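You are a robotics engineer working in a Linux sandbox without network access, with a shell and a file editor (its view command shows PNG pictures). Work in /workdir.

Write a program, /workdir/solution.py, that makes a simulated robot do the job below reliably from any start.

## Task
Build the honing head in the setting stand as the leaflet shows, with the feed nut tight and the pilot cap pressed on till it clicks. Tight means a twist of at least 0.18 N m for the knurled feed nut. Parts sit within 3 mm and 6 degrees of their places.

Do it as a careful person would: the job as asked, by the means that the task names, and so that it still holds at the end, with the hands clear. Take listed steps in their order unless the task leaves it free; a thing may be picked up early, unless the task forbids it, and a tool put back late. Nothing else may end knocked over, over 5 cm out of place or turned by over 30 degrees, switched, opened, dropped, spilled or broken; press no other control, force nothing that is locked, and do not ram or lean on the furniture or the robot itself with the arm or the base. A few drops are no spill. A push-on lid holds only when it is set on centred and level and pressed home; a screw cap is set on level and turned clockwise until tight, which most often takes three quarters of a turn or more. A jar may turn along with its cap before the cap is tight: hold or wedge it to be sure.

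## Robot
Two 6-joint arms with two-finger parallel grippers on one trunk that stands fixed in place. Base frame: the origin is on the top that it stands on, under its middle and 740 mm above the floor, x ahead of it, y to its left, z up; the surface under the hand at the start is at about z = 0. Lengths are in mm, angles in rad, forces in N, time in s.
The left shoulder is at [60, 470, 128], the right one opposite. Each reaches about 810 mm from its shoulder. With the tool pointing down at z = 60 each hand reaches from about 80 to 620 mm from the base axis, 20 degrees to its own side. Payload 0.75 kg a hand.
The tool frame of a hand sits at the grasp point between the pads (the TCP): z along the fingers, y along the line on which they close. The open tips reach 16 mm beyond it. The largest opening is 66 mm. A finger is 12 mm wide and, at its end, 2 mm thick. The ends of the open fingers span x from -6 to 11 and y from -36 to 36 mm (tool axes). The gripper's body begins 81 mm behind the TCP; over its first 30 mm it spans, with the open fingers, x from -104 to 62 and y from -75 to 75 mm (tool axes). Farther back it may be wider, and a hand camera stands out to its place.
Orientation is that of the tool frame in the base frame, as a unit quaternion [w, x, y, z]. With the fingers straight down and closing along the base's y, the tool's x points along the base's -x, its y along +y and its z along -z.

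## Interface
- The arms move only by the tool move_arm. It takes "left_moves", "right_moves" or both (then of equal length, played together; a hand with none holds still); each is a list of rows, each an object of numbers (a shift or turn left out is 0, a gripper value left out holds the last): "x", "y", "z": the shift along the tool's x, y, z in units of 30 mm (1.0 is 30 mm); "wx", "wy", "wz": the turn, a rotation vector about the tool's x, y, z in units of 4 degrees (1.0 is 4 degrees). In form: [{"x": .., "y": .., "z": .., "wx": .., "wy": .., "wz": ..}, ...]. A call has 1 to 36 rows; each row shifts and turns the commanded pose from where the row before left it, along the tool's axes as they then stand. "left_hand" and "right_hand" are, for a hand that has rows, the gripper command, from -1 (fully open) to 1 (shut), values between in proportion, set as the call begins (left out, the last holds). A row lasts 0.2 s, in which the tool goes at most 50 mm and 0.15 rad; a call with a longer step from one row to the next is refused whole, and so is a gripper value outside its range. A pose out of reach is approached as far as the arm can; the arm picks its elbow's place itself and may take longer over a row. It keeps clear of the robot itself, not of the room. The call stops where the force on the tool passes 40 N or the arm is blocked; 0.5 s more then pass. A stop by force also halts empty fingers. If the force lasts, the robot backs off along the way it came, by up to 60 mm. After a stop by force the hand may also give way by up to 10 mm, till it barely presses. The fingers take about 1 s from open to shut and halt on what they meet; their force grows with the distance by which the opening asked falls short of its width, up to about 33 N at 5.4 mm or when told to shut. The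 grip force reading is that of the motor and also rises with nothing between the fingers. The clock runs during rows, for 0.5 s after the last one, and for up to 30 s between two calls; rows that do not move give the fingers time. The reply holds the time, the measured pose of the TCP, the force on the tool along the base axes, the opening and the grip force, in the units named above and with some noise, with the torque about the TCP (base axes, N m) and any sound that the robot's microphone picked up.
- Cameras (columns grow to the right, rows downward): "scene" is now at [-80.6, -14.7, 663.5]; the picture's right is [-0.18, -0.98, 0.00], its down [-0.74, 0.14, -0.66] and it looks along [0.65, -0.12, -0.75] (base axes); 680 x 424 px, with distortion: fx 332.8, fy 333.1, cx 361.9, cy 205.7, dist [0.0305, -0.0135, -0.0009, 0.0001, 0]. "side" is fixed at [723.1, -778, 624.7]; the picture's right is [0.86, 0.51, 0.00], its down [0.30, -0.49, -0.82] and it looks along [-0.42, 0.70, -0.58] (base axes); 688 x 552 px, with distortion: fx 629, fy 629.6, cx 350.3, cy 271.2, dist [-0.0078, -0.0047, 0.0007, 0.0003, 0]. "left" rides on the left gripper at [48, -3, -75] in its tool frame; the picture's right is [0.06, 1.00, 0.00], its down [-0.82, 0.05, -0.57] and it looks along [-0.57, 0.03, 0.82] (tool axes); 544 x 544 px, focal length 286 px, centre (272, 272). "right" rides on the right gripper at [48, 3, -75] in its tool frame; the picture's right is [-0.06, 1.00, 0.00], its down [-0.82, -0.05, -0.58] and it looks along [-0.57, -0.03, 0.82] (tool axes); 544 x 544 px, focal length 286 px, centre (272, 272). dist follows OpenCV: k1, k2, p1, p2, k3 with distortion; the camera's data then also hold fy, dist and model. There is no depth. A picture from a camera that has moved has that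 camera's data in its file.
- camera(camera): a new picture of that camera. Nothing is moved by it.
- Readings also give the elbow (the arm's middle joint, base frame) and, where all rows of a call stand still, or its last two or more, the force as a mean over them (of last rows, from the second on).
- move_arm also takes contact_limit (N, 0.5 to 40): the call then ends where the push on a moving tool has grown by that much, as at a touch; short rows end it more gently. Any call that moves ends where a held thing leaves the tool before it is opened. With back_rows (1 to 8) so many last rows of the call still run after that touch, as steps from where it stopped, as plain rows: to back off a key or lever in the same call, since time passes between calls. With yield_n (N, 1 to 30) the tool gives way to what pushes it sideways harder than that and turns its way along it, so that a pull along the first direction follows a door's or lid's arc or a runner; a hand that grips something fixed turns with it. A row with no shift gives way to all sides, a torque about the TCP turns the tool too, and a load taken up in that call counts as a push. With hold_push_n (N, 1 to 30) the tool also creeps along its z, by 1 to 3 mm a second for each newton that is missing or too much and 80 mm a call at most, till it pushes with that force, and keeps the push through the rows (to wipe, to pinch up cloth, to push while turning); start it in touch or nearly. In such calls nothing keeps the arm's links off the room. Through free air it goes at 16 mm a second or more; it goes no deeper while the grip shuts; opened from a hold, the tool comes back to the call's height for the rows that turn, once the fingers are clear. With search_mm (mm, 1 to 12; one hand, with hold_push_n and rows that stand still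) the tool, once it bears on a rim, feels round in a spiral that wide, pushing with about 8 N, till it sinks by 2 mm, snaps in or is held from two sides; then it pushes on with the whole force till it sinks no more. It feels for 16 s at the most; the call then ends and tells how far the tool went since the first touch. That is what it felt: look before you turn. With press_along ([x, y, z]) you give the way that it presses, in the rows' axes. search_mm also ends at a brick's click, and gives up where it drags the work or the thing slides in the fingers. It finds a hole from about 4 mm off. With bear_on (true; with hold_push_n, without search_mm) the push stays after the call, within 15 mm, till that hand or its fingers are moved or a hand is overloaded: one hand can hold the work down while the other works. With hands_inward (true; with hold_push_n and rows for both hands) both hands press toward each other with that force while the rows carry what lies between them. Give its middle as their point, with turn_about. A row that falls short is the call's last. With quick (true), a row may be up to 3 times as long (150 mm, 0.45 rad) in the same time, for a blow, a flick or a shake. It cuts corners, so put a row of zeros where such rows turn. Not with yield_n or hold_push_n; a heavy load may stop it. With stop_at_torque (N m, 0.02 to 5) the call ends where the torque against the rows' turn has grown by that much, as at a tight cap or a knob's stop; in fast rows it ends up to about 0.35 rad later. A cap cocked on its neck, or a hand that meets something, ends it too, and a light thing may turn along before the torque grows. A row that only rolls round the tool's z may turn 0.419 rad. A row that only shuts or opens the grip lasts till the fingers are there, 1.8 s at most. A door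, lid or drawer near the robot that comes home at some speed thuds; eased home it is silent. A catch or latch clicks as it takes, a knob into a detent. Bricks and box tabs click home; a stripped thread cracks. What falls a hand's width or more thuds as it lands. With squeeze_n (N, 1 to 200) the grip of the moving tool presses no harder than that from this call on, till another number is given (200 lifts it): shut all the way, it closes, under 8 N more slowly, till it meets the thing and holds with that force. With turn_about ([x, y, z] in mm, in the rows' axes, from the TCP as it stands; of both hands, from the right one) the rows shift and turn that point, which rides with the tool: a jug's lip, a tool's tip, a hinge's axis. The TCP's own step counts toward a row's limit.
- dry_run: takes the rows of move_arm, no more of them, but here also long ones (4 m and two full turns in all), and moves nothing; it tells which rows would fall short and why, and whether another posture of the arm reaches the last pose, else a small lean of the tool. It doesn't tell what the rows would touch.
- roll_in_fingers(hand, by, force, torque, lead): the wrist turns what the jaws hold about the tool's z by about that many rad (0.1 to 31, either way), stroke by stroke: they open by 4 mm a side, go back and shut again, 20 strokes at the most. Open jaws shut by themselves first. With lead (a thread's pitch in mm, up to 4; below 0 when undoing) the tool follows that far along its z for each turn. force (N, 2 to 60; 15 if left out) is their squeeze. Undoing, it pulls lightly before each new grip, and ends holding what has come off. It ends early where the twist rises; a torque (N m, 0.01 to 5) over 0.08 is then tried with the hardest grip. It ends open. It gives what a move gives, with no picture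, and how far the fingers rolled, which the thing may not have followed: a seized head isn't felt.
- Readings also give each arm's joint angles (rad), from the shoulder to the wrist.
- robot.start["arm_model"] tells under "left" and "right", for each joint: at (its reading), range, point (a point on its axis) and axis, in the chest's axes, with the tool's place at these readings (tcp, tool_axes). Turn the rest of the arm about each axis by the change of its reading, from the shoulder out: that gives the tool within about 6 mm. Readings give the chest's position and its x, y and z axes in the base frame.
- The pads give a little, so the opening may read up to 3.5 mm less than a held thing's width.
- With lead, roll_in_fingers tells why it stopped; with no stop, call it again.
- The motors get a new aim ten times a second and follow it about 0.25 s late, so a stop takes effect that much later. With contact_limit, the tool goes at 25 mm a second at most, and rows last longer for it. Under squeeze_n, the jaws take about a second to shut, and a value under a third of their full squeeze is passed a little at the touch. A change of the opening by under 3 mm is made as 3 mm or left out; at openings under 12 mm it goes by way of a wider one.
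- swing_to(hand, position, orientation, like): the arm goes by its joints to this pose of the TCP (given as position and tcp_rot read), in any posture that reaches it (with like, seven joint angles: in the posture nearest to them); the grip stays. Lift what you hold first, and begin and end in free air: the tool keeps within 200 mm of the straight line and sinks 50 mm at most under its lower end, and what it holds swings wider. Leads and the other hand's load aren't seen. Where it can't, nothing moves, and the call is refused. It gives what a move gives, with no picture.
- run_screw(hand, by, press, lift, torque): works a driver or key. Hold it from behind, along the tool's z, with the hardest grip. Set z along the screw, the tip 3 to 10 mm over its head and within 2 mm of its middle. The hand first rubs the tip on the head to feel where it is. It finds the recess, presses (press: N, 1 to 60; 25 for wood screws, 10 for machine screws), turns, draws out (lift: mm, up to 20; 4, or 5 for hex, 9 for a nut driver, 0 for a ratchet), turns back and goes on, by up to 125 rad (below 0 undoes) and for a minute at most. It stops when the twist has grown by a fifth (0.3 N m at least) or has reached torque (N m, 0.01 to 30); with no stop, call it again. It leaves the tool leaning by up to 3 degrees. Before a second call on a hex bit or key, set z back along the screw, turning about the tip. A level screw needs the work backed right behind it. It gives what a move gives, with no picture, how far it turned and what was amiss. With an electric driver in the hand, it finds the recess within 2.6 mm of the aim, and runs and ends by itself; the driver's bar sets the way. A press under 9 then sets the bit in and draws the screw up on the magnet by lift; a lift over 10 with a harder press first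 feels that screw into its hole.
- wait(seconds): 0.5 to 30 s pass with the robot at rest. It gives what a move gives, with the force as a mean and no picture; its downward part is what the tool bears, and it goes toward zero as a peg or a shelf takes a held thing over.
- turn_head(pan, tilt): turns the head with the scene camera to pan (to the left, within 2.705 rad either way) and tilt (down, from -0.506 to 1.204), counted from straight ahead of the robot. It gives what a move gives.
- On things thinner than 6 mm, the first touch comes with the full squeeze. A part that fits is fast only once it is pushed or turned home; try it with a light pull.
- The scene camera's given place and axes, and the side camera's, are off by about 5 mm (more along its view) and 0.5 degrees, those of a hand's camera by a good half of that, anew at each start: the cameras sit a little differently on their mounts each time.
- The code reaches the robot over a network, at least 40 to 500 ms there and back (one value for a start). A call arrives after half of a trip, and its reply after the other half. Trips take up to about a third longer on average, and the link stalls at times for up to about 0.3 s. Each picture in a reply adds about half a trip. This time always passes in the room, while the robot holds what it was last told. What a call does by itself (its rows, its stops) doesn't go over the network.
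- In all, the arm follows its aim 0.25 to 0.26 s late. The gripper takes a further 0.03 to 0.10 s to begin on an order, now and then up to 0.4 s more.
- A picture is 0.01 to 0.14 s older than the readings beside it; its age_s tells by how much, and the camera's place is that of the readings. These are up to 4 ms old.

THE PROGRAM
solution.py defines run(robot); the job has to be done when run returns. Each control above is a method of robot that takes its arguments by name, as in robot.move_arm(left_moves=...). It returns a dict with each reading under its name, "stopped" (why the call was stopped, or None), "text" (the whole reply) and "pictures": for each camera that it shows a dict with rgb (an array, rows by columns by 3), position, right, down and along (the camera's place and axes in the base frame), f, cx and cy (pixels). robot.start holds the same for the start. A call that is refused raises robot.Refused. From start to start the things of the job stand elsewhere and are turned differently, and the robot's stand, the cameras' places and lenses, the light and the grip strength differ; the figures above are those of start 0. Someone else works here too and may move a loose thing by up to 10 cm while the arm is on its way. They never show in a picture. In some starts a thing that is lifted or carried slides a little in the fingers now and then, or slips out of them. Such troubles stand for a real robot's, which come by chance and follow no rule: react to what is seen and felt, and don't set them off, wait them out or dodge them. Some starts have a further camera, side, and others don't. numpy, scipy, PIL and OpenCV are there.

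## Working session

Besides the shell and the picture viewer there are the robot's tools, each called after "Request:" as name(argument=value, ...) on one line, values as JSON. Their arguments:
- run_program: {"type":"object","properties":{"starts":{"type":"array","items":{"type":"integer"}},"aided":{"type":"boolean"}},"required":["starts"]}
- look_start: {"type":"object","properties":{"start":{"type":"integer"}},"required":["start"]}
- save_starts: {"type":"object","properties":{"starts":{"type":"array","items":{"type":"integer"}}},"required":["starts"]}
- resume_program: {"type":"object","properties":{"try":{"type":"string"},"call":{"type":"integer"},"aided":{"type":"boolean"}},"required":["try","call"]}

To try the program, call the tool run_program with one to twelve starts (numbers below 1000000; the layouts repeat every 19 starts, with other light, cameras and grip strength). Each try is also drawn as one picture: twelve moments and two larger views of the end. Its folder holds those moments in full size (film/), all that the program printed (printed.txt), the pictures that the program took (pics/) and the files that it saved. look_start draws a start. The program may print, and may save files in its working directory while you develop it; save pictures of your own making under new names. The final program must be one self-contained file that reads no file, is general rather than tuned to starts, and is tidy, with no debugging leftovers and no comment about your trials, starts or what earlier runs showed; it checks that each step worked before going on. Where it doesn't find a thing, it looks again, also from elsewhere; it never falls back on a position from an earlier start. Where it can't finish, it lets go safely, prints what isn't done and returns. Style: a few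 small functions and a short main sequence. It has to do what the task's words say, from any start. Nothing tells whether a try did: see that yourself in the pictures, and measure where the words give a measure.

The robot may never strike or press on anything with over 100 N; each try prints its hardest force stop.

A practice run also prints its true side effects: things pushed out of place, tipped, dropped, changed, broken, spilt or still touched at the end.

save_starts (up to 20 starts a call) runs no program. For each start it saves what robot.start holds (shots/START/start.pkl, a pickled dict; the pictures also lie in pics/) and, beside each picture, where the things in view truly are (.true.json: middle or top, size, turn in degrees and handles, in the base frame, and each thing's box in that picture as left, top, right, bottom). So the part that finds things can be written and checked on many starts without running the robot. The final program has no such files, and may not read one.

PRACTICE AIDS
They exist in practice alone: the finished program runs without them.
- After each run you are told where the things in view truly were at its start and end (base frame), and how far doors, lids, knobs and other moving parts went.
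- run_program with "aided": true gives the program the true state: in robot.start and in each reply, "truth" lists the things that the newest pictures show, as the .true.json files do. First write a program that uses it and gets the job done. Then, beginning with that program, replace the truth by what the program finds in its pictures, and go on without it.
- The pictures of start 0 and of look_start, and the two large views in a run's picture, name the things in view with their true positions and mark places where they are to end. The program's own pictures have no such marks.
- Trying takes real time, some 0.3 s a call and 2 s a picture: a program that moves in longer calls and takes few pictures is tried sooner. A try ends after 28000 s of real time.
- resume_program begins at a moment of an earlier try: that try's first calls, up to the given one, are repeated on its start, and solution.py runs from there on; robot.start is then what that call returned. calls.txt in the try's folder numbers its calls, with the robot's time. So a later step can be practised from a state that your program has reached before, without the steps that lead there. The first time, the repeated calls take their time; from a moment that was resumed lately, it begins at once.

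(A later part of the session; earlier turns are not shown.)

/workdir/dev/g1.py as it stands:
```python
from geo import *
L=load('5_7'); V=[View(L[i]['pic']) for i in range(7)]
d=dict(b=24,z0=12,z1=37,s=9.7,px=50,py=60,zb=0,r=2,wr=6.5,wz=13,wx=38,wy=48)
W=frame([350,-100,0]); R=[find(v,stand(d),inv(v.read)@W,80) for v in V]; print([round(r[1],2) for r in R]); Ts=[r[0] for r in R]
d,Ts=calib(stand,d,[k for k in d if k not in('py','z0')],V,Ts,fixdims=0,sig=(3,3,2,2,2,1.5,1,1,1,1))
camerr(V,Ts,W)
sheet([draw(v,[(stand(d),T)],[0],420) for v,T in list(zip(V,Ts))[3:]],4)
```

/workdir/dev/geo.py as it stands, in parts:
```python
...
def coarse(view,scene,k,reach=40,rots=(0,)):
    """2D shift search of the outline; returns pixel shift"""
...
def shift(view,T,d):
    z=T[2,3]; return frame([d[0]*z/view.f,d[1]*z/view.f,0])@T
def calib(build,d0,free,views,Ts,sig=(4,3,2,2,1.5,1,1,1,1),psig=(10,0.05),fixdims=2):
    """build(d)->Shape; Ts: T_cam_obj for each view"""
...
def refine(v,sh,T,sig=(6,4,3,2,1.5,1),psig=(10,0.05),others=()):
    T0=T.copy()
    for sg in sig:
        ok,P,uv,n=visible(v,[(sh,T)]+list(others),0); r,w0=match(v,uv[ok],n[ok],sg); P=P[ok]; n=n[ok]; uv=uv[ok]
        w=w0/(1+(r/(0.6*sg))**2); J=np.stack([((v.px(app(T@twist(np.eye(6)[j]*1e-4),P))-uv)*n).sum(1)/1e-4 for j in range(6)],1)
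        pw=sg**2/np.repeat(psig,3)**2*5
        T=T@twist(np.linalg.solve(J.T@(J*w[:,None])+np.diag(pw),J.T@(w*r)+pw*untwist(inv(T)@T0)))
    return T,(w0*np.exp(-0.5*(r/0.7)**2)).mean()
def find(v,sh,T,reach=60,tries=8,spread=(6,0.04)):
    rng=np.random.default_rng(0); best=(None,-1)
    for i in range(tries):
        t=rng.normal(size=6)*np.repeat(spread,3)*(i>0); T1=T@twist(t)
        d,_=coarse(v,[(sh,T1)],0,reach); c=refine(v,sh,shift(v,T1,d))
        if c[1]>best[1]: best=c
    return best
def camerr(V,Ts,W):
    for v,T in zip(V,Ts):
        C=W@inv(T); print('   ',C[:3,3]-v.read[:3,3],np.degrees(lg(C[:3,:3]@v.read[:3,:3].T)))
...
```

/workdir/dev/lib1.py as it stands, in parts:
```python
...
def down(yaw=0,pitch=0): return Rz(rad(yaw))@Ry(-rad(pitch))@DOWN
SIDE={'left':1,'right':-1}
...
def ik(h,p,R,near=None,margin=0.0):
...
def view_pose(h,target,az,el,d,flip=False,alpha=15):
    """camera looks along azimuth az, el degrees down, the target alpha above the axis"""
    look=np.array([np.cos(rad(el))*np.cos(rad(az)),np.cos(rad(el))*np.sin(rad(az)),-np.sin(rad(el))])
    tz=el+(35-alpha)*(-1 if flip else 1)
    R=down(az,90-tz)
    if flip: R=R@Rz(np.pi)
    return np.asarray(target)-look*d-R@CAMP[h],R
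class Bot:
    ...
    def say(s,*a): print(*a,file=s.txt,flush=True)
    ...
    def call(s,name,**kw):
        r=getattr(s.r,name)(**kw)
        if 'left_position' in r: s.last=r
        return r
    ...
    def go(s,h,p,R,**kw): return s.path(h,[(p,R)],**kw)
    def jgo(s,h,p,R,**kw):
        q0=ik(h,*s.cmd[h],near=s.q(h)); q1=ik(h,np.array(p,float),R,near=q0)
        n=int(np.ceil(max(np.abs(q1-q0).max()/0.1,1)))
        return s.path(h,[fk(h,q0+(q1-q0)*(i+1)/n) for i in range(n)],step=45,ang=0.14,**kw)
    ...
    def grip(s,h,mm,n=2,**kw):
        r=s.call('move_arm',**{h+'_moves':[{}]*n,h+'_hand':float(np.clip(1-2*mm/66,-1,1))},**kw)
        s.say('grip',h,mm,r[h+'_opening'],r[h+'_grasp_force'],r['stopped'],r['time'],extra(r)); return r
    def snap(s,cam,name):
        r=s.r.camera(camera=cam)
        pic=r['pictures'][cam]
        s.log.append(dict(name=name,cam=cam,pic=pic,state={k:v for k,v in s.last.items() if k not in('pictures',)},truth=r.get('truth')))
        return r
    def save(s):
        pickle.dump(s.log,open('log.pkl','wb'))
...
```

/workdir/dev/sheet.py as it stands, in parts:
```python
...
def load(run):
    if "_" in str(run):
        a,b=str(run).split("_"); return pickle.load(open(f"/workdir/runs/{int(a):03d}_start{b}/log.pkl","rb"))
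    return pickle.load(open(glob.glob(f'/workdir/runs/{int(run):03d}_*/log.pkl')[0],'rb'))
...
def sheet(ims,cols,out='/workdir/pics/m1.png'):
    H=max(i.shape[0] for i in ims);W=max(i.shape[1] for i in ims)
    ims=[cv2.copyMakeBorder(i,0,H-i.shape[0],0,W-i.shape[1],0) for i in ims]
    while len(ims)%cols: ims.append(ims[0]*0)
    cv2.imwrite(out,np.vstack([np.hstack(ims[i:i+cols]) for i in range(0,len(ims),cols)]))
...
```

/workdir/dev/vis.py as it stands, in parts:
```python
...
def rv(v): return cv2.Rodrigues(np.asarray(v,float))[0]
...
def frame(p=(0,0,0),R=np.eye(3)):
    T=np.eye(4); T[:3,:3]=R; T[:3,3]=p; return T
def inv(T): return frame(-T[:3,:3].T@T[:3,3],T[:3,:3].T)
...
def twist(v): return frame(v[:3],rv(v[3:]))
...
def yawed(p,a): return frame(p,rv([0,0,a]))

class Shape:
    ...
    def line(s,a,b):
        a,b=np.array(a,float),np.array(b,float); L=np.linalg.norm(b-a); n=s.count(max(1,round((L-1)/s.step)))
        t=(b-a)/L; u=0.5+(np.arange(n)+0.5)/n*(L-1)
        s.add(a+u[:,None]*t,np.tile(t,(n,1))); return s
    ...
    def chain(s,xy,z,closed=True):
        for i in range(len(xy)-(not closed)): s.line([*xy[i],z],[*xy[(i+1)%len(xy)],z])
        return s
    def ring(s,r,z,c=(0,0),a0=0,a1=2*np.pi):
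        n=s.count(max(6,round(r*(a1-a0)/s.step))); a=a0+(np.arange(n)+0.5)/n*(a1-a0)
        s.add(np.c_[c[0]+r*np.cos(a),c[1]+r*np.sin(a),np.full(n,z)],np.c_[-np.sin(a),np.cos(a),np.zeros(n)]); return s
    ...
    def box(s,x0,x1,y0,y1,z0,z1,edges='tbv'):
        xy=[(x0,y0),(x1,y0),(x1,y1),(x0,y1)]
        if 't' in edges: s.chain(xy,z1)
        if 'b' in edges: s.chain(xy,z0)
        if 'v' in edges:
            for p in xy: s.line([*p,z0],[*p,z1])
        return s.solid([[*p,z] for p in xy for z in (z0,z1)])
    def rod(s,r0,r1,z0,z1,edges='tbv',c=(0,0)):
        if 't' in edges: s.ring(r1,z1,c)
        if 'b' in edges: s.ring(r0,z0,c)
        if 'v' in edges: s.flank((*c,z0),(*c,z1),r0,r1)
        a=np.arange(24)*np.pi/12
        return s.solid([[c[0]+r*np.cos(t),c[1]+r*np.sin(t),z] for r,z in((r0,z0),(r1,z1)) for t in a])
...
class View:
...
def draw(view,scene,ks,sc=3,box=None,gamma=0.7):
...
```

View /workdir/pics/m1.png

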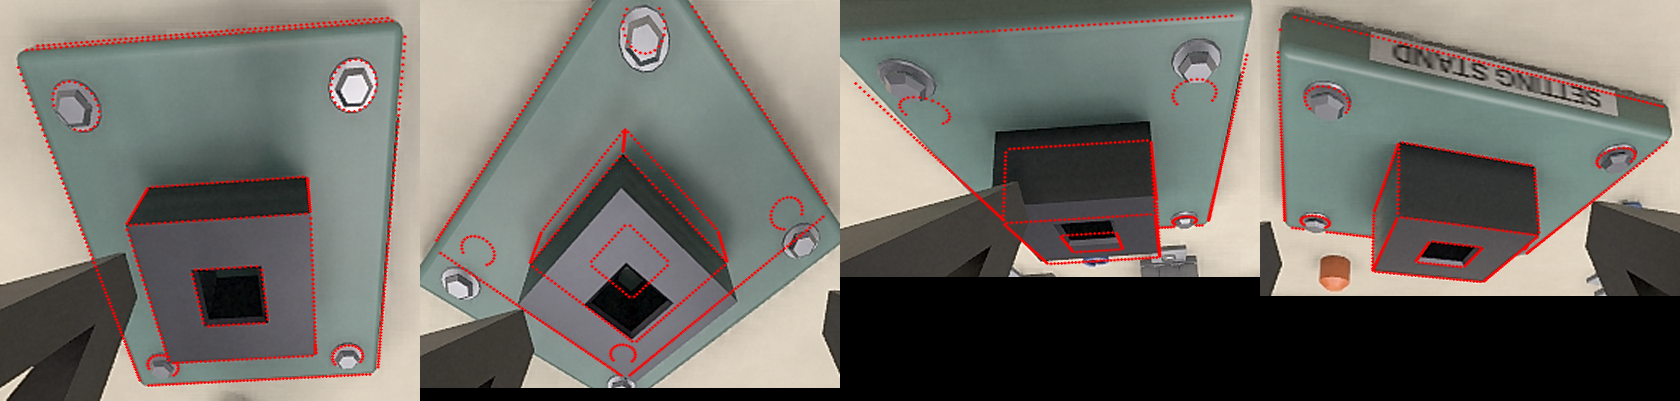

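```bash
cd /workdir/dev; python3 - <<'EOF'
s=open('geo.py').read()
s=s.replace("""        t=rng.normal(size=6)*np.repeat(spread,3)*(i>0); T1=T@twist(t)
        d,_=coarse(v,[(sh,T1)],0,reach); c=refine(v,sh,shift(v,T1,d))""","""        t=rng.normal(size=6)*np.repeat(spread,3)*(i>0); T1=T@twist(t)
        if i>tries//2: T1=best[0]@twist(t)
        d,_=coarse(v,[(sh,T1)],0,reach); T1=shift(v,T1,d); d,_=coarse(v,[(sh,T1)],0,15); c=refine(v,sh,shift(v,T1,d),sig=(8,6,4,3,2,1.5,1))""")
open('geo.py','w').write(s)
s=open('g1.py').read()
s=s.replace("z1=37,s=9.7,px=50,py=60,zb=0,r=2,wr=6.5,wz=13,wx=38,wy=48","z1=38,s=9.8,px=50,py=60,zb=0,r=2.5,wr=6,wz=13.4,wx=37,wy=47").replace("inv(v.read)@W,80)","inv(frame([-14,4,-3])@frame(v.read[:3,3],rv(np.radians([-2.5,-1,-0.5]))@v.read[:3,:3]))@W,50,12)")
open('g1.py','w').write(s)
EOF
time python3 g1.py; python3 -c "
from sheet import *
for e in load('5_7')[:7]: print(e['state']['right_joint angles'])"
```

```text
[np.float64(0.74), np.float64(0.65), np.float64(0.62), np.float64(0.68), np.float64(0.76), np.float64(0.57), np.float64(0.69)]
b 24.07(0.01)  z1 38.03(0.04)  s 9.82(0.02)  px 50.11(0.02)  zb -1.89(0.08)  r 2.96(0.07)  wr 5.95(0.02)  wz 13.21(0.06)  wx 37.11(0.02)  wy 47.13(0.02) rms [0.2  0.16 0.2  0.2  0.14 0.22 0.16]
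    [-15.4    5.16  -4.56] [-3.38 -0.95 -1.04]
    [-10.75  -0.15  -4.29] [-2.44 -0.84 -0.72]
    [-14.23   4.03  -2.82] [-2.4  -0.06 -0.19]
    [-18.64   5.72  -2.61] [-2.94 -0.16 -0.19]
    [-23.65   2.83  -2.1 ] [-3.25 -0.19 -0.1 ]
    [-21.24   7.56  -0.97] [-1.55  1.48  1.67]
    [-8.8   3.51  0.38] [-0.84 -1.7  -0.6 ]
[0.892, 0.668, 0.0, 0.93, 0.005, 1.824, 0.031]
[1.005, 0.323, 0.0, 1.585, -0.157, 1.159, 1.063]
[0.913, 0.157, 0.0, 1.908, -0.021, 0.74, 0.045]
[0.829, 0.321, 0.0, 1.621, 0.126, 1.087, -0.796]
[0.735, 0.476, 0.0, 1.361, 0.258, 1.36, -1.768]
[0.574, 0.183, 0.0, 2.066, 0.946, 0.724, -1.682]
[1.211, 0.099, 0.0, 2.162, -0.972, 0.632, 1.599]
real	0m13.695s
user	0m14.809s
sys	0m0.264s
```

```bash
cd /workdir/dev; cat >> geo.py <<'EOF'
def body(d):
    s=Shape(1.0); t=d['t']; s.box(-t,t,-t,t,0,d['zf'],'bv'); s.rod(d['rf'],d['rf'],d['zf'],d['zs'],'bv')
    R=d['R']; zt=d['zt']; s.rod(R,R,d['zs'],zt,'v'); n=d['n']; w=d['w']; a=d['a']; b=d['b']; xo=np.sqrt(R*R-n*n); ang=np.arcsin(n/R)
    for k in range(4):
        M=rv([0,0,k*np.pi/2])[:2,:2]
        s.chain(np.array([(xo,-n),(b,-n),(b,-w),(a,-w),(a,w),(b,w),(b,n),(xo,n)])@M.T,zt,False)
        s.ring(d['Rt'],zt,a0=k*np.pi/2+ang,a1=(k+1)*np.pi/2-ang)
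        for sg in (1,-1): p=M@[xo,sg*n]; s.line([*p,d['zs']],[*p,zt])
        s.line([*(M@[xo,n]),d['zs']],[*(M@[xo,-n]),d['zs']])
    s.ring(d['bore'],zt); s.rod(d['r1'],d['r1'],zt,d['z1'],'v'); s.rod(d['r2'],d['r2'],d['z1'],d['z2'],'vtb'); s.rod(d['r3'],d['r3'],d['z2'],d['z3'],'vt')
    return s
EOF
cat > g2.py <<'EOF'
from geo import *
import pickle
A=load(4); B=load('5_6')
E=[(e,yawed([285,-12,0],np.radians(-89))) for e in A[:5]]+[(e,yawed([200,168,0],np.radians(166))) for e in B[:7]]
V=[View(e['pic']) for e,_ in E]
d=dict(t=9,zf=24,rf=21,zs=30,R=20.5,Rt=20.2,zt=84,n=4,w=6.5,a=11.3,b=15.2,bore=9.3,r1=3.5,z1=121,r2=4,z2=136,r3=3,z3=156)
R=[find(v,body(d),inv(v.read)@W,45,8,(4,0.03)) for v,(_,W) in zip(V,E)]; print(np.array([r[1] for r in R])); Ts=[r[0] for r in R]
d,Ts=calib(body,d,[k for k in d if k not in('z3',)],V,Ts,fixdims=0,sig=(4,4,3,3,2,2,2,1.5,1,1,1,1))
pickle.dump((d,Ts),open('/tmp/body.pkl','wb'))
sheet([draw(v,[(body(d),T)],[0],560) for v,T in list(zip(V,Ts))[:5]]+[draw(v,[(body(d),T)],[0],300) for v,T in list(zip(V,Ts))[5::3]],8)
im=cv2.imread('../pics/m1.png'); cv2.imwrite('../pics/m1.png',im[:,im.max((0,2))>0])
EOF
time python3 g2.py
```

```text
[0.55 0.53 0.49 0.52 0.56 0.7  0.64 0.66 0.65 0.61 0.59 0.56]
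t 7.96(0.03)  zf 25.90(0.11)  rf 20.75(0.03)  zs 32.17(0.12)  R 20.81(0.02)  Rt 19.95(0.03)  zt 85.00(0.07)  n 3.77(0.01)  w 6.25(0.02)  a 11.50(0.02)  b 15.08(0.04)  bore 9.57(0.02)  r1 3.78(0.01)  z1 120.34(0.06)  r2 3.85(0.01)  z2 135.25(0.08)  r3 2.96(0.01) rms [0.19 0.21 0.26 0.27 0.22 0.16 0.16 0.19 0.18 0.19 0.2  0.2 ]
real	0m14.034s
user	0m16.182s
sys	0m0.292s
```

View /workdir/pics/m1.png

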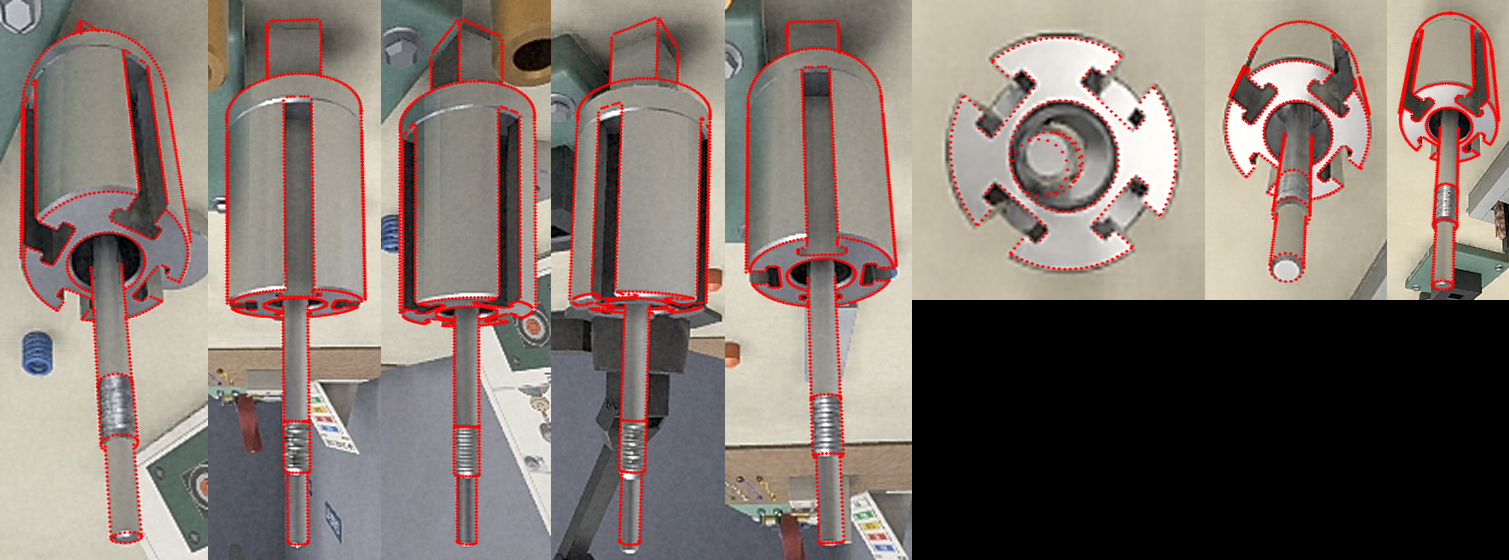

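```bash
cd /workdir/dev; cat >> geo.py <<'EOF'
def add_stone(s,d,y=0,z0=0,sx=1):
    x0,x1,x2,x3=[sx*d[k] for k in('x0','x1','x2','x3')]; w,n,m=d['w'],d['n'],d['m']; H=z0+d['H']; za=z0+d['za']
    xy=[(x0,-w),(x1,-w),(x1,-n),(x2,-n),(x2,n),(x1,n),(x1,w),(x0,w)]; xy=[(a,b+y) for a,b in xy]
    s.chain(xy,H)
    for i in (0,1,6,7): s.line([*xy[i],z0],[*xy[i],H])
    for i in (3,4): s.line([*xy[i],z0],[*xy[i],H])
    s.box(x0,x1,y-w,y+w,z0,H,''); s.box(x0,x2,y-n,y+n,z0,H,'')
    s.box(x2,x3,y-m,y+m,z0,za,'t')
    for sg in(1,-1): s.line([x3,y+sg*m,z0],[x3,y+sg*m,za])
def rack(d,stones=(0,1,2,3)):
    s=Shape(1.5); s.box(-d['rx'],d['rx'],-d['ry'],d['ry'],0,d['rz'])
    for k in range(4):
        y=-75+50*k; a,b=d['px'],d['py']; s.chain([(-a,y-b),(a,y-b),(a,y+b),(-a,y+b)],d['rz'])
    for sg in(1,-1):
        s.box(-d['ex'],d['ex'],sg*d['ry'],sg*d['ey'],0,d['ez'],'t'); s.ring(d['br'],d['bz'],(0,sg*d['by']))
    for k in stones: add_stone(s,d,-75+50*k,6,-1)
    return s
def holder(d):
    s=Shape(1.5); p=d['p']; s.box(-p,p,-p,p,0,d['pz']); b=d['b']; s.box(-b,b,-b,b,d['pz'],d['bz']); k=d['s']; s.chain([(-k,-k),(k,-k),(k,k),(-k,k)],d['bz'])
    for sg in(1,-1): s.box(-d['ex'],d['ex'],sg*p,sg*d['ey'],0,d['ez'],'t')
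    return s
def strip(d):
    s=Shape(2); s.box(-d['rx'],d['rx'],-d['ry'],d['ry'],0,d['rz'])
    for sg in(1,-1): s.box(-d['ex'],d['ex'],sg*d['ry'],sg*d['ey'],0,d['ez'],'t')
    s.rod(d['r1'],d['r1'],d['rz'],d['h1'],'tv',(0,d['y1'])); s.rod(d['r2'],d['r2'],d['rz'],d['h2'],'tv',(0,d['y2']))
    s.rod(13,13,18,24,'tbv',(0,d['y0'])); s.rod(d['r0'],d['r0'],d['rz'],18,'bv',(0,d['y0']))
    return s
EOF
cat > g3.py <<'EOF'
from geo import *
import pickle
A=load(4); B=load('5_6')
E=[(e,frame([190,190,0])) for e in A[5:12]]+[(e,frame([290,140,0])) for e in [B[i] for i in(0,2,11,12)]]
V=[View(e['pic']) for e,_ in E]
d=dict(rx=17,ry=95,rz=30,px=6.5,py=6.5,ex=10,ey=115,ez=4,br=4,bz=6,by=105,x0=-6,x1=-3,x2=0.5,x3=6,w=6,n=3.5,m=3.5,H=62,za=50)
R=[find(v,rack(d),inv(v.read)@W,45,6,(4,0.03)) for v,(_,W) in zip(V,E)]; print(np.array([r[1] for r in R])); Ts=[r[0] for r in R]
d,Ts=calib(rack,d,[k for k in d if k not in('H',)],V,Ts,fixdims=0,sig=(8,8,6,6,4,4,3,3,2,2,2,1.5,1,1,1,1))
pickle.dump((d,Ts),open('/tmp/rack.pkl','wb'))
sheet([draw(v,[(rack(d),T)],[0],1.4,(150,20,440,320)) for v,T in list(zip(V,Ts))[:8]],4)
EOF
time python3 g3.py
```

```text
[0.27 0.31 0.39 0.3  0.38 0.25 0.21 0.45 0.34 0.37 0.39]
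rx 19.52(0.01)  ry 99.61(0.04)  rz 25.99(0.04)  px 7.01(0.03)  py 6.94(0.03)  ex 11.44(0.03)  ey 121.33(0.06)  ez 4.35(0.08)  br 4.06(0.04)  bz 6.94(0.10)  by 111.34(0.06)  x0 -6.03(0.03)  x1 -5.98(0.03)  x2 -0.03(0.03)  x3 5.69(0.03)  w 6.01(0.02)  n 3.54(0.03)  m 3.71(0.03)  za 49.42(0.07) rms [0.24 0.56 0.31 0.32 0.55 0.56 0.66 0.41 0.3  0.5  0.26]
real	0m13.446s
user	0m16.771s
sys	0m0.268s
```

View /workdir/pics/m1.png

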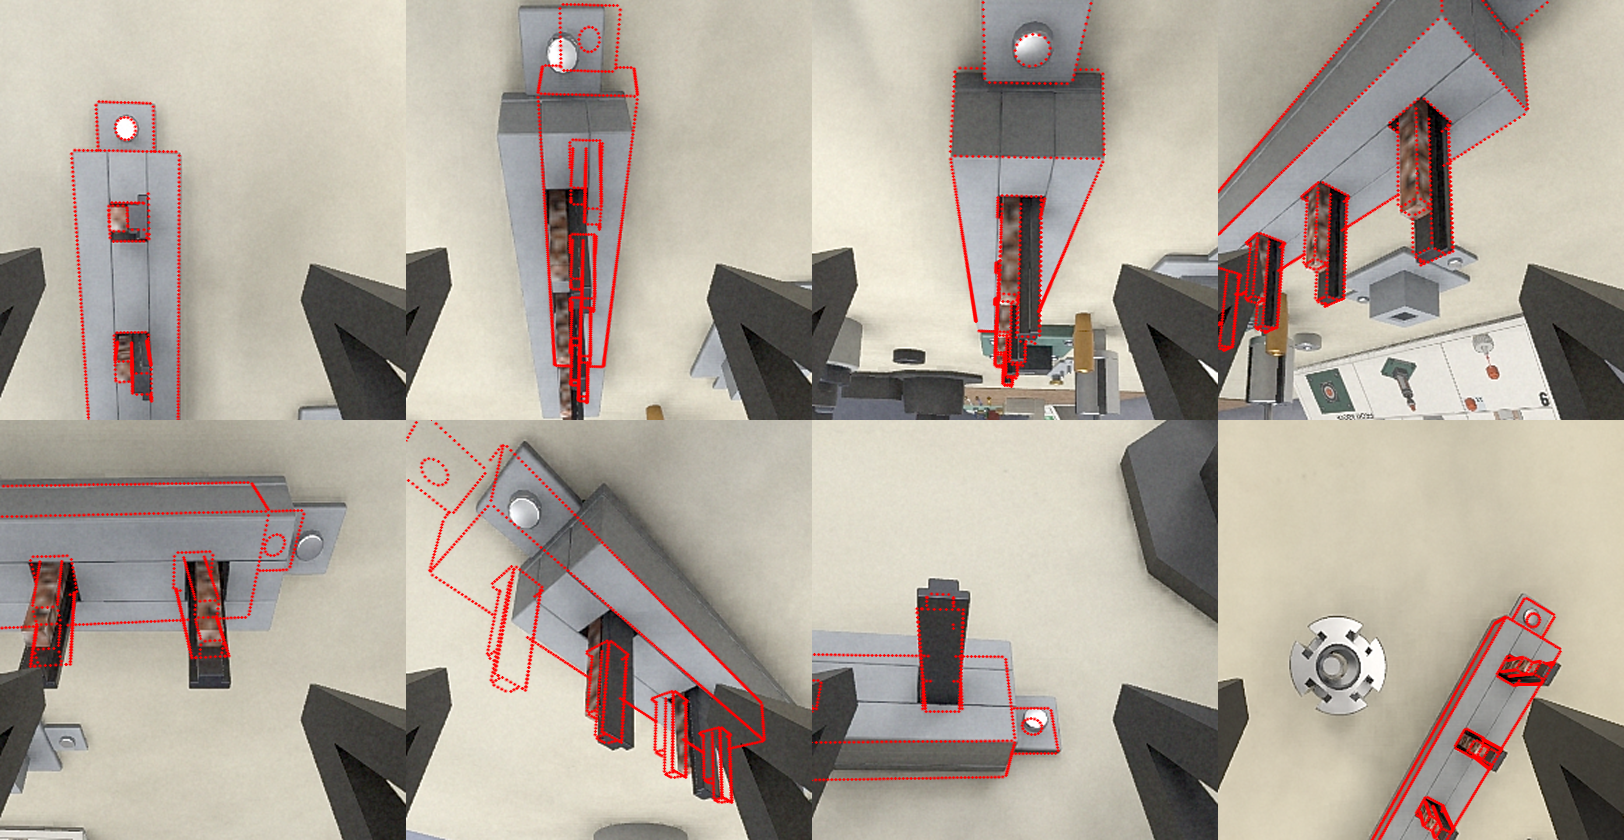

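```bash
cd /workdir/dev; sed -i 's/^d=dict.*/d=dict(rx=19.6,ry=100,rz=26,px=7,py=7,ex=11.5,ey=122,ez=4,br=4,bz=7,by=111.5,x0=-6,x1=-3,x2=0,x3=5.7,w=6,n=3.5,m=3.7,H=62,za=49.5)/; s/sig=(8,8,6,6,4,4,3,3,2,2,2,1.5,1,1,1,1)/sig=(2,2,1.5,1.5,1,1,1,1)/; s/45,6,(4,0.03)/45,10,(4,0.03)/' g3.py; python3 g3.py
cat > g4.py <<'EOF'
from geo import *
A=load('5_7'); B=load('5_6')
V=[View(e['pic']) for e in B[7:11]]; W=frame([400,100,0])
d=dict(p=30,pz=6,b=16,bz=28,s=9,ex=11.5,ey=52,ez=4)
R=[find(v,holder(d),inv(v.read)@W,45,8,(4,0.03)) for v in V]; print(np.array([r[1] for r in R])); Ts=[r[0] for r in R]
d,Ts=calib(holder,d,[k for k in d if k!='ex'],V,Ts,fixdims=0,sig=(6,6,4,4,3,2,2,1.5,1.5,1,1,1,1)); camerr(V,Ts,W)
ims=[draw(v,[(holder(d),T)],[0],300) for v,T in zip(V,Ts)]
V=[View(A[i]['pic']) for i in (17,18,20,28,29,30)]; W=frame([450,-340,0])
d=dict(rx=16,ry=85,rz=6,ex=11.5,ey=107,ez=4,r1=2.7,h1=18,y1=0,r2=2.7,h2=18,y2=60,y0=-60,r0=8)
R=[find(v,strip(d),inv(v.read)@W,60,8,(4,0.03)) for v in V]; print(np.array([r[1] for r in R])); Ts=[r[0] for r in R]
d,Ts=calib(strip,d,[k for k in d if k!='rz'],V,Ts,fixdims=0,sig=(8,8,6,6,4,4,3,2,2,1.5,1.5,1,1,1,1)); camerr(V,Ts,W)
sheet(ims+[draw(v,[(strip(d),T)],[0],400) for v,T in list(zip(V,Ts))[2:]],4,'../pics/m2.png')
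EOF
python3 g4.py
```

```text
[0.66 0.61 0.31 0.52 0.59 0.25 0.36 0.68 0.53 0.65 0.65]
rx 19.88(0.01)  ry 99.82(0.03)  rz 25.65(0.03)  px 7.25(0.02)  py 6.97(0.02)  ex 11.63(0.03)  ey 122.39(0.04)  ez 3.01(0.06)  br 4.20(0.03)  bz 6.48(0.08)  by 111.96(0.05)  x0 -5.74(0.03)  x1 -2.85(0.03)  x2 0.14(0.02)  x3 5.61(0.02)  w 5.87(0.01)  n 3.32(0.03)  m 3.52(0.02)  za 50.71(0.05) rms [0.3  0.29 0.47 0.27 0.26 0.36 0.37 0.21 0.26 0.24 0.28]
[0.26 0.35 0.46 0.28]
p 32.08(0.10)  pz 4.37(0.07)  b 16.68(0.05)  bz 28.96(0.11)  s 9.10(0.04)  ey 53.84(0.16)  ez 1.89(0.07) rms [0.42 0.3  0.23 0.48]
    [-3.46 12.57 -4.84] [-0.25 -0.71  0.67]
    [  1.84  -2.32 -13.5 ] [ 2.54 -1.05 -1.73]
    [ -9.33  -6.05 -14.09] [ 3.43 -0.29 -1.96]
    [17.64 30.85  1.25] [-6.89  5.82 -3.18]
[0.44 0.41 0.34 0.48 0.58 0.41]
rx 18.13(0.03)  ry 85.86(0.16)  ex 12.03(0.03)  ey 108.63(0.18)  ez 3.83(0.04)  r1 3.50(0.05)  h1 17.98(0.13)  y1 0.41(0.13)  r2 3.63(0.05)  h2 17.67(0.13)  y2 61.03(0.12)  y0 -60.99(0.16)  r0 7.83(0.07) rms [0.29 0.37 0.39 0.23 0.32 0.19]
    [ 7.27 -1.68  2.08] [-1.23  1.06  0.12]
    [ 9.4  -0.1   3.63] [-0.79  2.83  0.67]
    [ 5.24  8.97 10.21] [0.58 3.37 1.88]
    [8.32 1.19 1.52] [-2.66  1.5  -0.45]
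    [9.72 0.71 4.67] [-1.93  0.56 -0.59]
    [4.9  5.23 3.7 ] [-1.68  2.85  0.55]
```

View /workdir/pics/m2.png

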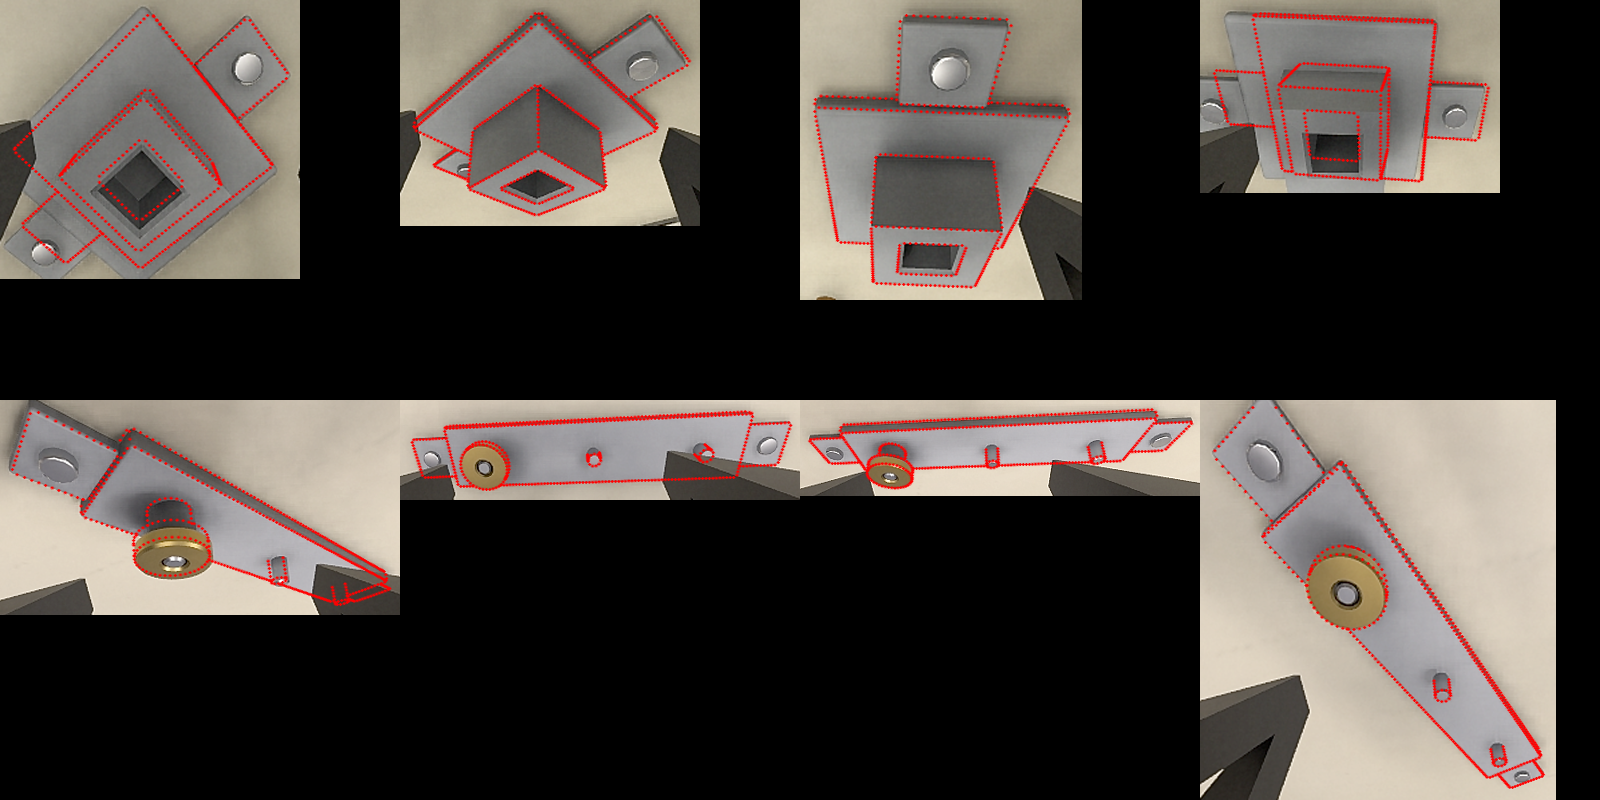

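```bash
cd /workdir/dev
cat > g5.py <<'EOF'
from geo import *
A=load('5_7')
def cone(d): return Shape(1).rod(d['r0'],d['r1'],0,d['z1'],'vb').rod(d['R'],d['R'],d['z1'],d['zc'],'v').ring(d['rt'],d['H']).ring(d['bore'],d['H']).rod(d['R'],d['rt'],d['zc'],d['H'],'')
def puck(d): return Shape(1).rod(d['R'],d['R'],0,d['H']).ring(d['bore'],d['H'])
def cap(d): return Shape(1).rod(d['R'],d['R'],0,d['z1'],'vbt').rod(d['R'],d['rt'],d['z1'],d['H'],'vt')
ims=[]
for f,d,fix,idx,p in [(cone,dict(r0=6.5,r1=8.3,z1=18,R=8.5,zc=49,rt=7.7,H=50,bore=4.7),'H',(7,8,9,10),(303,-224,0)),
  (puck,dict(R=22.5,H=16,bore=9.3),'R',(11,12,13,14),(168,-127,0)),(puck,dict(R=16,H=14,bore=5),'R',(15,16),(165,-362,0)),
  (puck,dict(R=13,H=6,bore=5),'R',(17,18,20),(450,-400,18)),(puck,dict(R=8,H=18,bore=5),'R',(21,22),(383,-8,0)),(cap,dict(R=9,z1=13.5,rt=5,H=18),'R',(24,25,26,27),(486,-133,0))]:
    V=[View(A[i]['pic']) for i in idx]; W=frame(p)
    R=[find(v,f(d),inv(v.read)@W,70,6,(4,0.02)) for v in V]; print(np.array([r[1] for r in R])); Ts=[r[0] for r in R]
    d,Ts=calib(f,d,[k for k in d if k!=fix],V,Ts,fixdims=0,sig=(2,2,1.5,1.5,1,1,1,1),psig=(10,0.02))
    ims+=[draw(v,[(f(d),T)],[0],270,gamma=0.6) for v,T in zip(V,Ts)][-3:]
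sheet(ims,6,'../pics/m2.png')
EOF
python3 g5.py
```

```text
[0.87 0.67 0.7  0.63]
r0 6.27(0.06)  r1 7.98(0.11)  z1 18.03(0.91)  R 8.36(0.03)  zc 49.00(0.91)  rt 7.80(0.06)  bore 4.91(0.05) rms [0.2  0.21 0.19 0.22]
[0.78 0.62 0.63 0.61]
H 15.85(0.05)  bore 9.98(0.02) rms [0.11 0.24 0.26 0.27]
[0.63 0.44]
H 15.11(0.23)  bore 5.64(0.03) rms [0.15 0.28]
[0.74 0.56 0.67]
H 6.10(0.07)  bore 5.41(0.03) rms [0.11 0.31 0.25]
[0.5  0.63]
H 17.73(0.14)  bore 5.71(0.05) rms [0.37 0.4 ]
[0.69 0.71 0.75 0.73]
z1 13.55(0.07)  rt 5.02(0.03)  H 17.69(0.08) rms [0.13 0.15 0.17 0.14]
```

View /workdir/pics/m2.png

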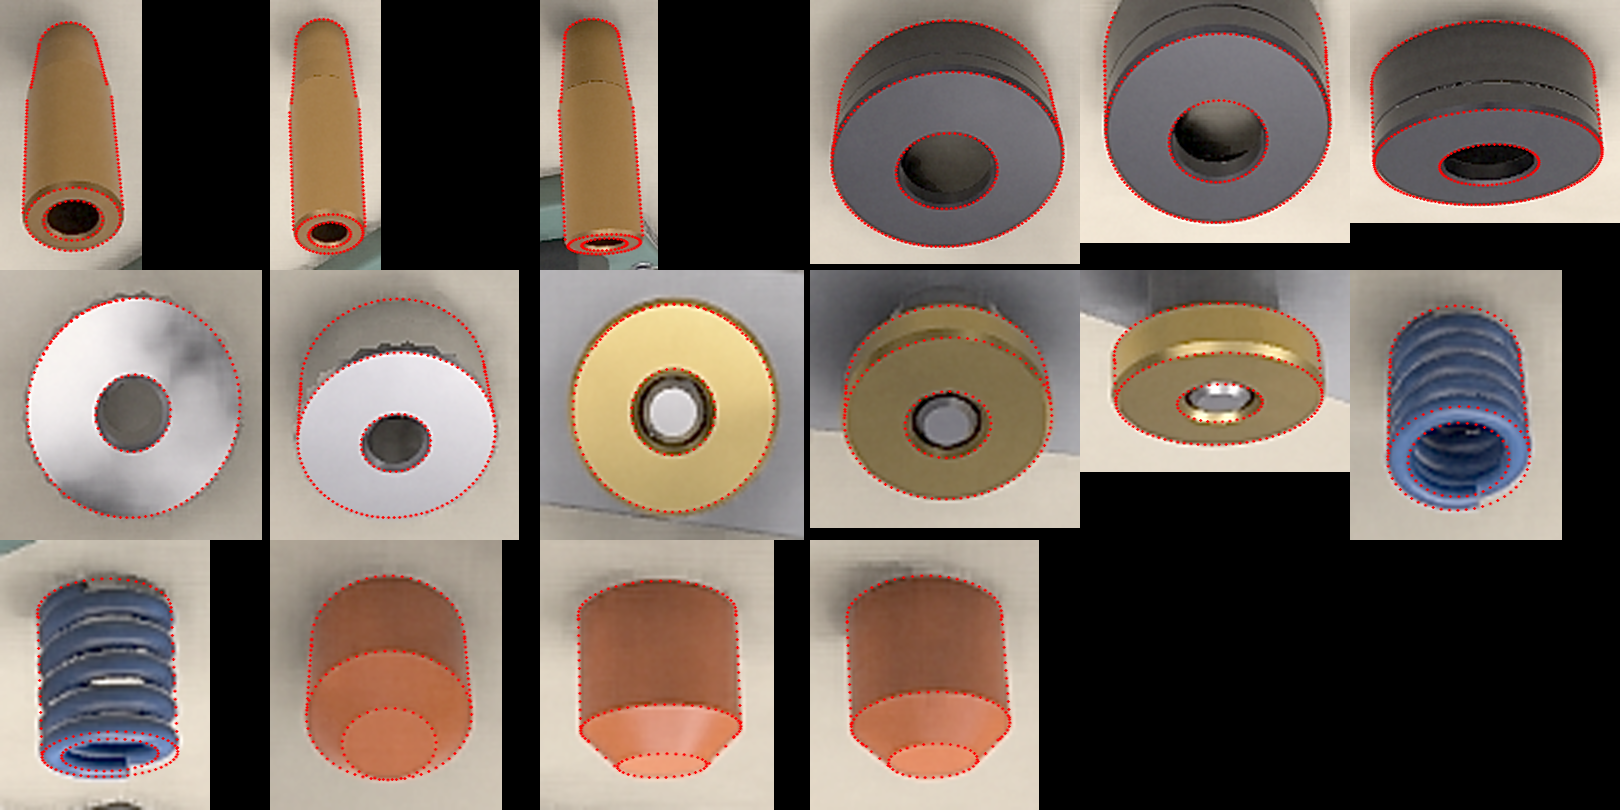

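```bash
cd /workdir
cat > dev/e4.py <<'EOF'
def run(robot):
    b=Bot(robot)
    b.go('right',[250,-400,280],down(0))
    b.go('left',[330,430,260],down(0))
    for h in SIDE:
        for mm in (66,45,25,12,0,66):
            b.grip(h,mm,5); b.snap(h,'fing')
    # the right hand seen by the left camera
    P=np.array([230,0,230.])
    b.go('right',P,down(0))
    for yaw,mm in ((0,66),(90,66),(90,12),(45,12),(0,0)):
        b.go('right',P,down(yaw)); b.grip('right',mm,5)
        for el,dz in ((0,10),(-5,60)):
            if dz>20 and mm<60: continue
            p,R=view_pose('left',P+[0,0,dz],-90,el,150 if dz<20 else 260,False,5)
            if ik('left',p,R) is None: b.say('no ik',p); continue
            b.jgo('left',p,R); b.call('wait',seconds=0.5); b.snap('left','hand')
        b.jgo('left',p+[0,60,0],R)
    b.save()
EOF
cat dev/lib1.py dev/e4.py > solution.py
```

```text
(no output)
```

Request:
run_program(starts=[6])

```text
start 6: the program ran to its end; ended at 102 s after 63 calls; force stops 0; side effects: none; picture: runs/006_start6/film.png
truly, at the start (base frame, mm): head body middle [200.0, 168.0, 78.0], turned 166.0 degrees; honing stone middle [290.0, 215.0, 37.0], turned -180.0 degrees; honing stone middle [290.0, 165.0, 37.0], turned -180.0 degrees; honing stone middle [290.0, 115.0, 37.0], turned -180.0 degrees; honing stone middle [290.0, 65.0, 37.0], turned -180.0 degrees; expander cone middle [361.0, -22.0, 25.0], turned 8.0 degrees; retaining cup middle [326.0, -194.0, 8.0], turned 35.0 degrees; feed spring middle [469.0, -240.0, 9.0], turned -51.0 degrees; thrust washer middle [400.0, -400.0, 21.0], turned -90.0 degrees; knurled feed nut middle [256.0, -269.0, 7.0], turned -27.0 degrees; pilot cap middle [349.0, -487.0, 9.0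], turned 98.0 degrees; leaflet middle [639.0, 19.0, 133.0], turned -96.0 degrees
truly, at the end (base frame, mm): head body middle [200.0, 168.0, 78.0], turned 166.0 degrees; honing stone middle [290.0, 215.0, 37.0], turned -180.0 degrees; honing stone middle [290.0, 165.0, 37.0], turned -180.0 degrees; honing stone middle [290.0, 115.0, 37.0], turned -180.0 degrees; honing stone middle [290.0, 65.0, 37.0], turned -180.0 degrees; expander cone middle [361.0, -22.0, 25.0], turned 8.0 degrees; retaining cup middle [326.0, -194.0, 8.0], turned 35.0 degrees; feed spring middle [469.0, -240.0, 9.0], turned -51.0 degrees; thrust washer middle [400.0, -400.0, 21.0], turned -90.0 degrees; knurled feed nut middle [256.0, -269.0, 7.0], turned -27.0 degrees; pilot cap middle [349.0, -487.0, 9.0], turned 98.0 degrees; leaflet middle [639.0, 19.0, 133.0], turned -96.0 degrees
```

```bash
cd /workdir/dev; grep -E 'no ik|grip' ../runs/006*/log.txt | head -8; python3 sheet.py 6 "[0,2,4,12,13,14,15,16,17,18]" 0.75
```

```text
grip left 66 66.1 0.1 None 7.6 left_mean force: [4.94, -1.43, 2.15] | right_mean force: [2.21, 0.75, 2.4]
grip left 45 45.1 0.0 None 10.5 left_mean force: [3.95, -1.47, 1.44] | right_mean force: [2.18, 0.46, 1.91]
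grip left 25 24.9 0.1 None 13.2 left_mean force: [4.51, -1.54, 2.48] | right_mean force: [1.86, 0.57, 1.65]
grip left 12 12.0 0.1 None 15.9 left_mean force: [3.29, -1.31, 1.7] | right_mean force: [1.63, 0.5, 1.28]
grip left 0 0.0 25.8 None 18.6 left_mean force: [3.05, -1.43, 1.5] | right_mean force: [1.27, 0.43, 1.13]
grip left 66 66.1 0.0 None 22.0 left_mean force: [3.38, -1.24, 1.45] | right_mean force: [1.28, 0.39, 0.99]
grip right 66 66.1 0.1 None 24.5 left_mean force: [3.51, -0.77, 1.54] | right_mean force: [1.02, 0.5, 0.81]
grip right 45 45.1 0.0 None 27.4 left_mean force: [3.48, -0.91, 1.31] | right_mean force: [1.19, 0.77, 0.91]
```

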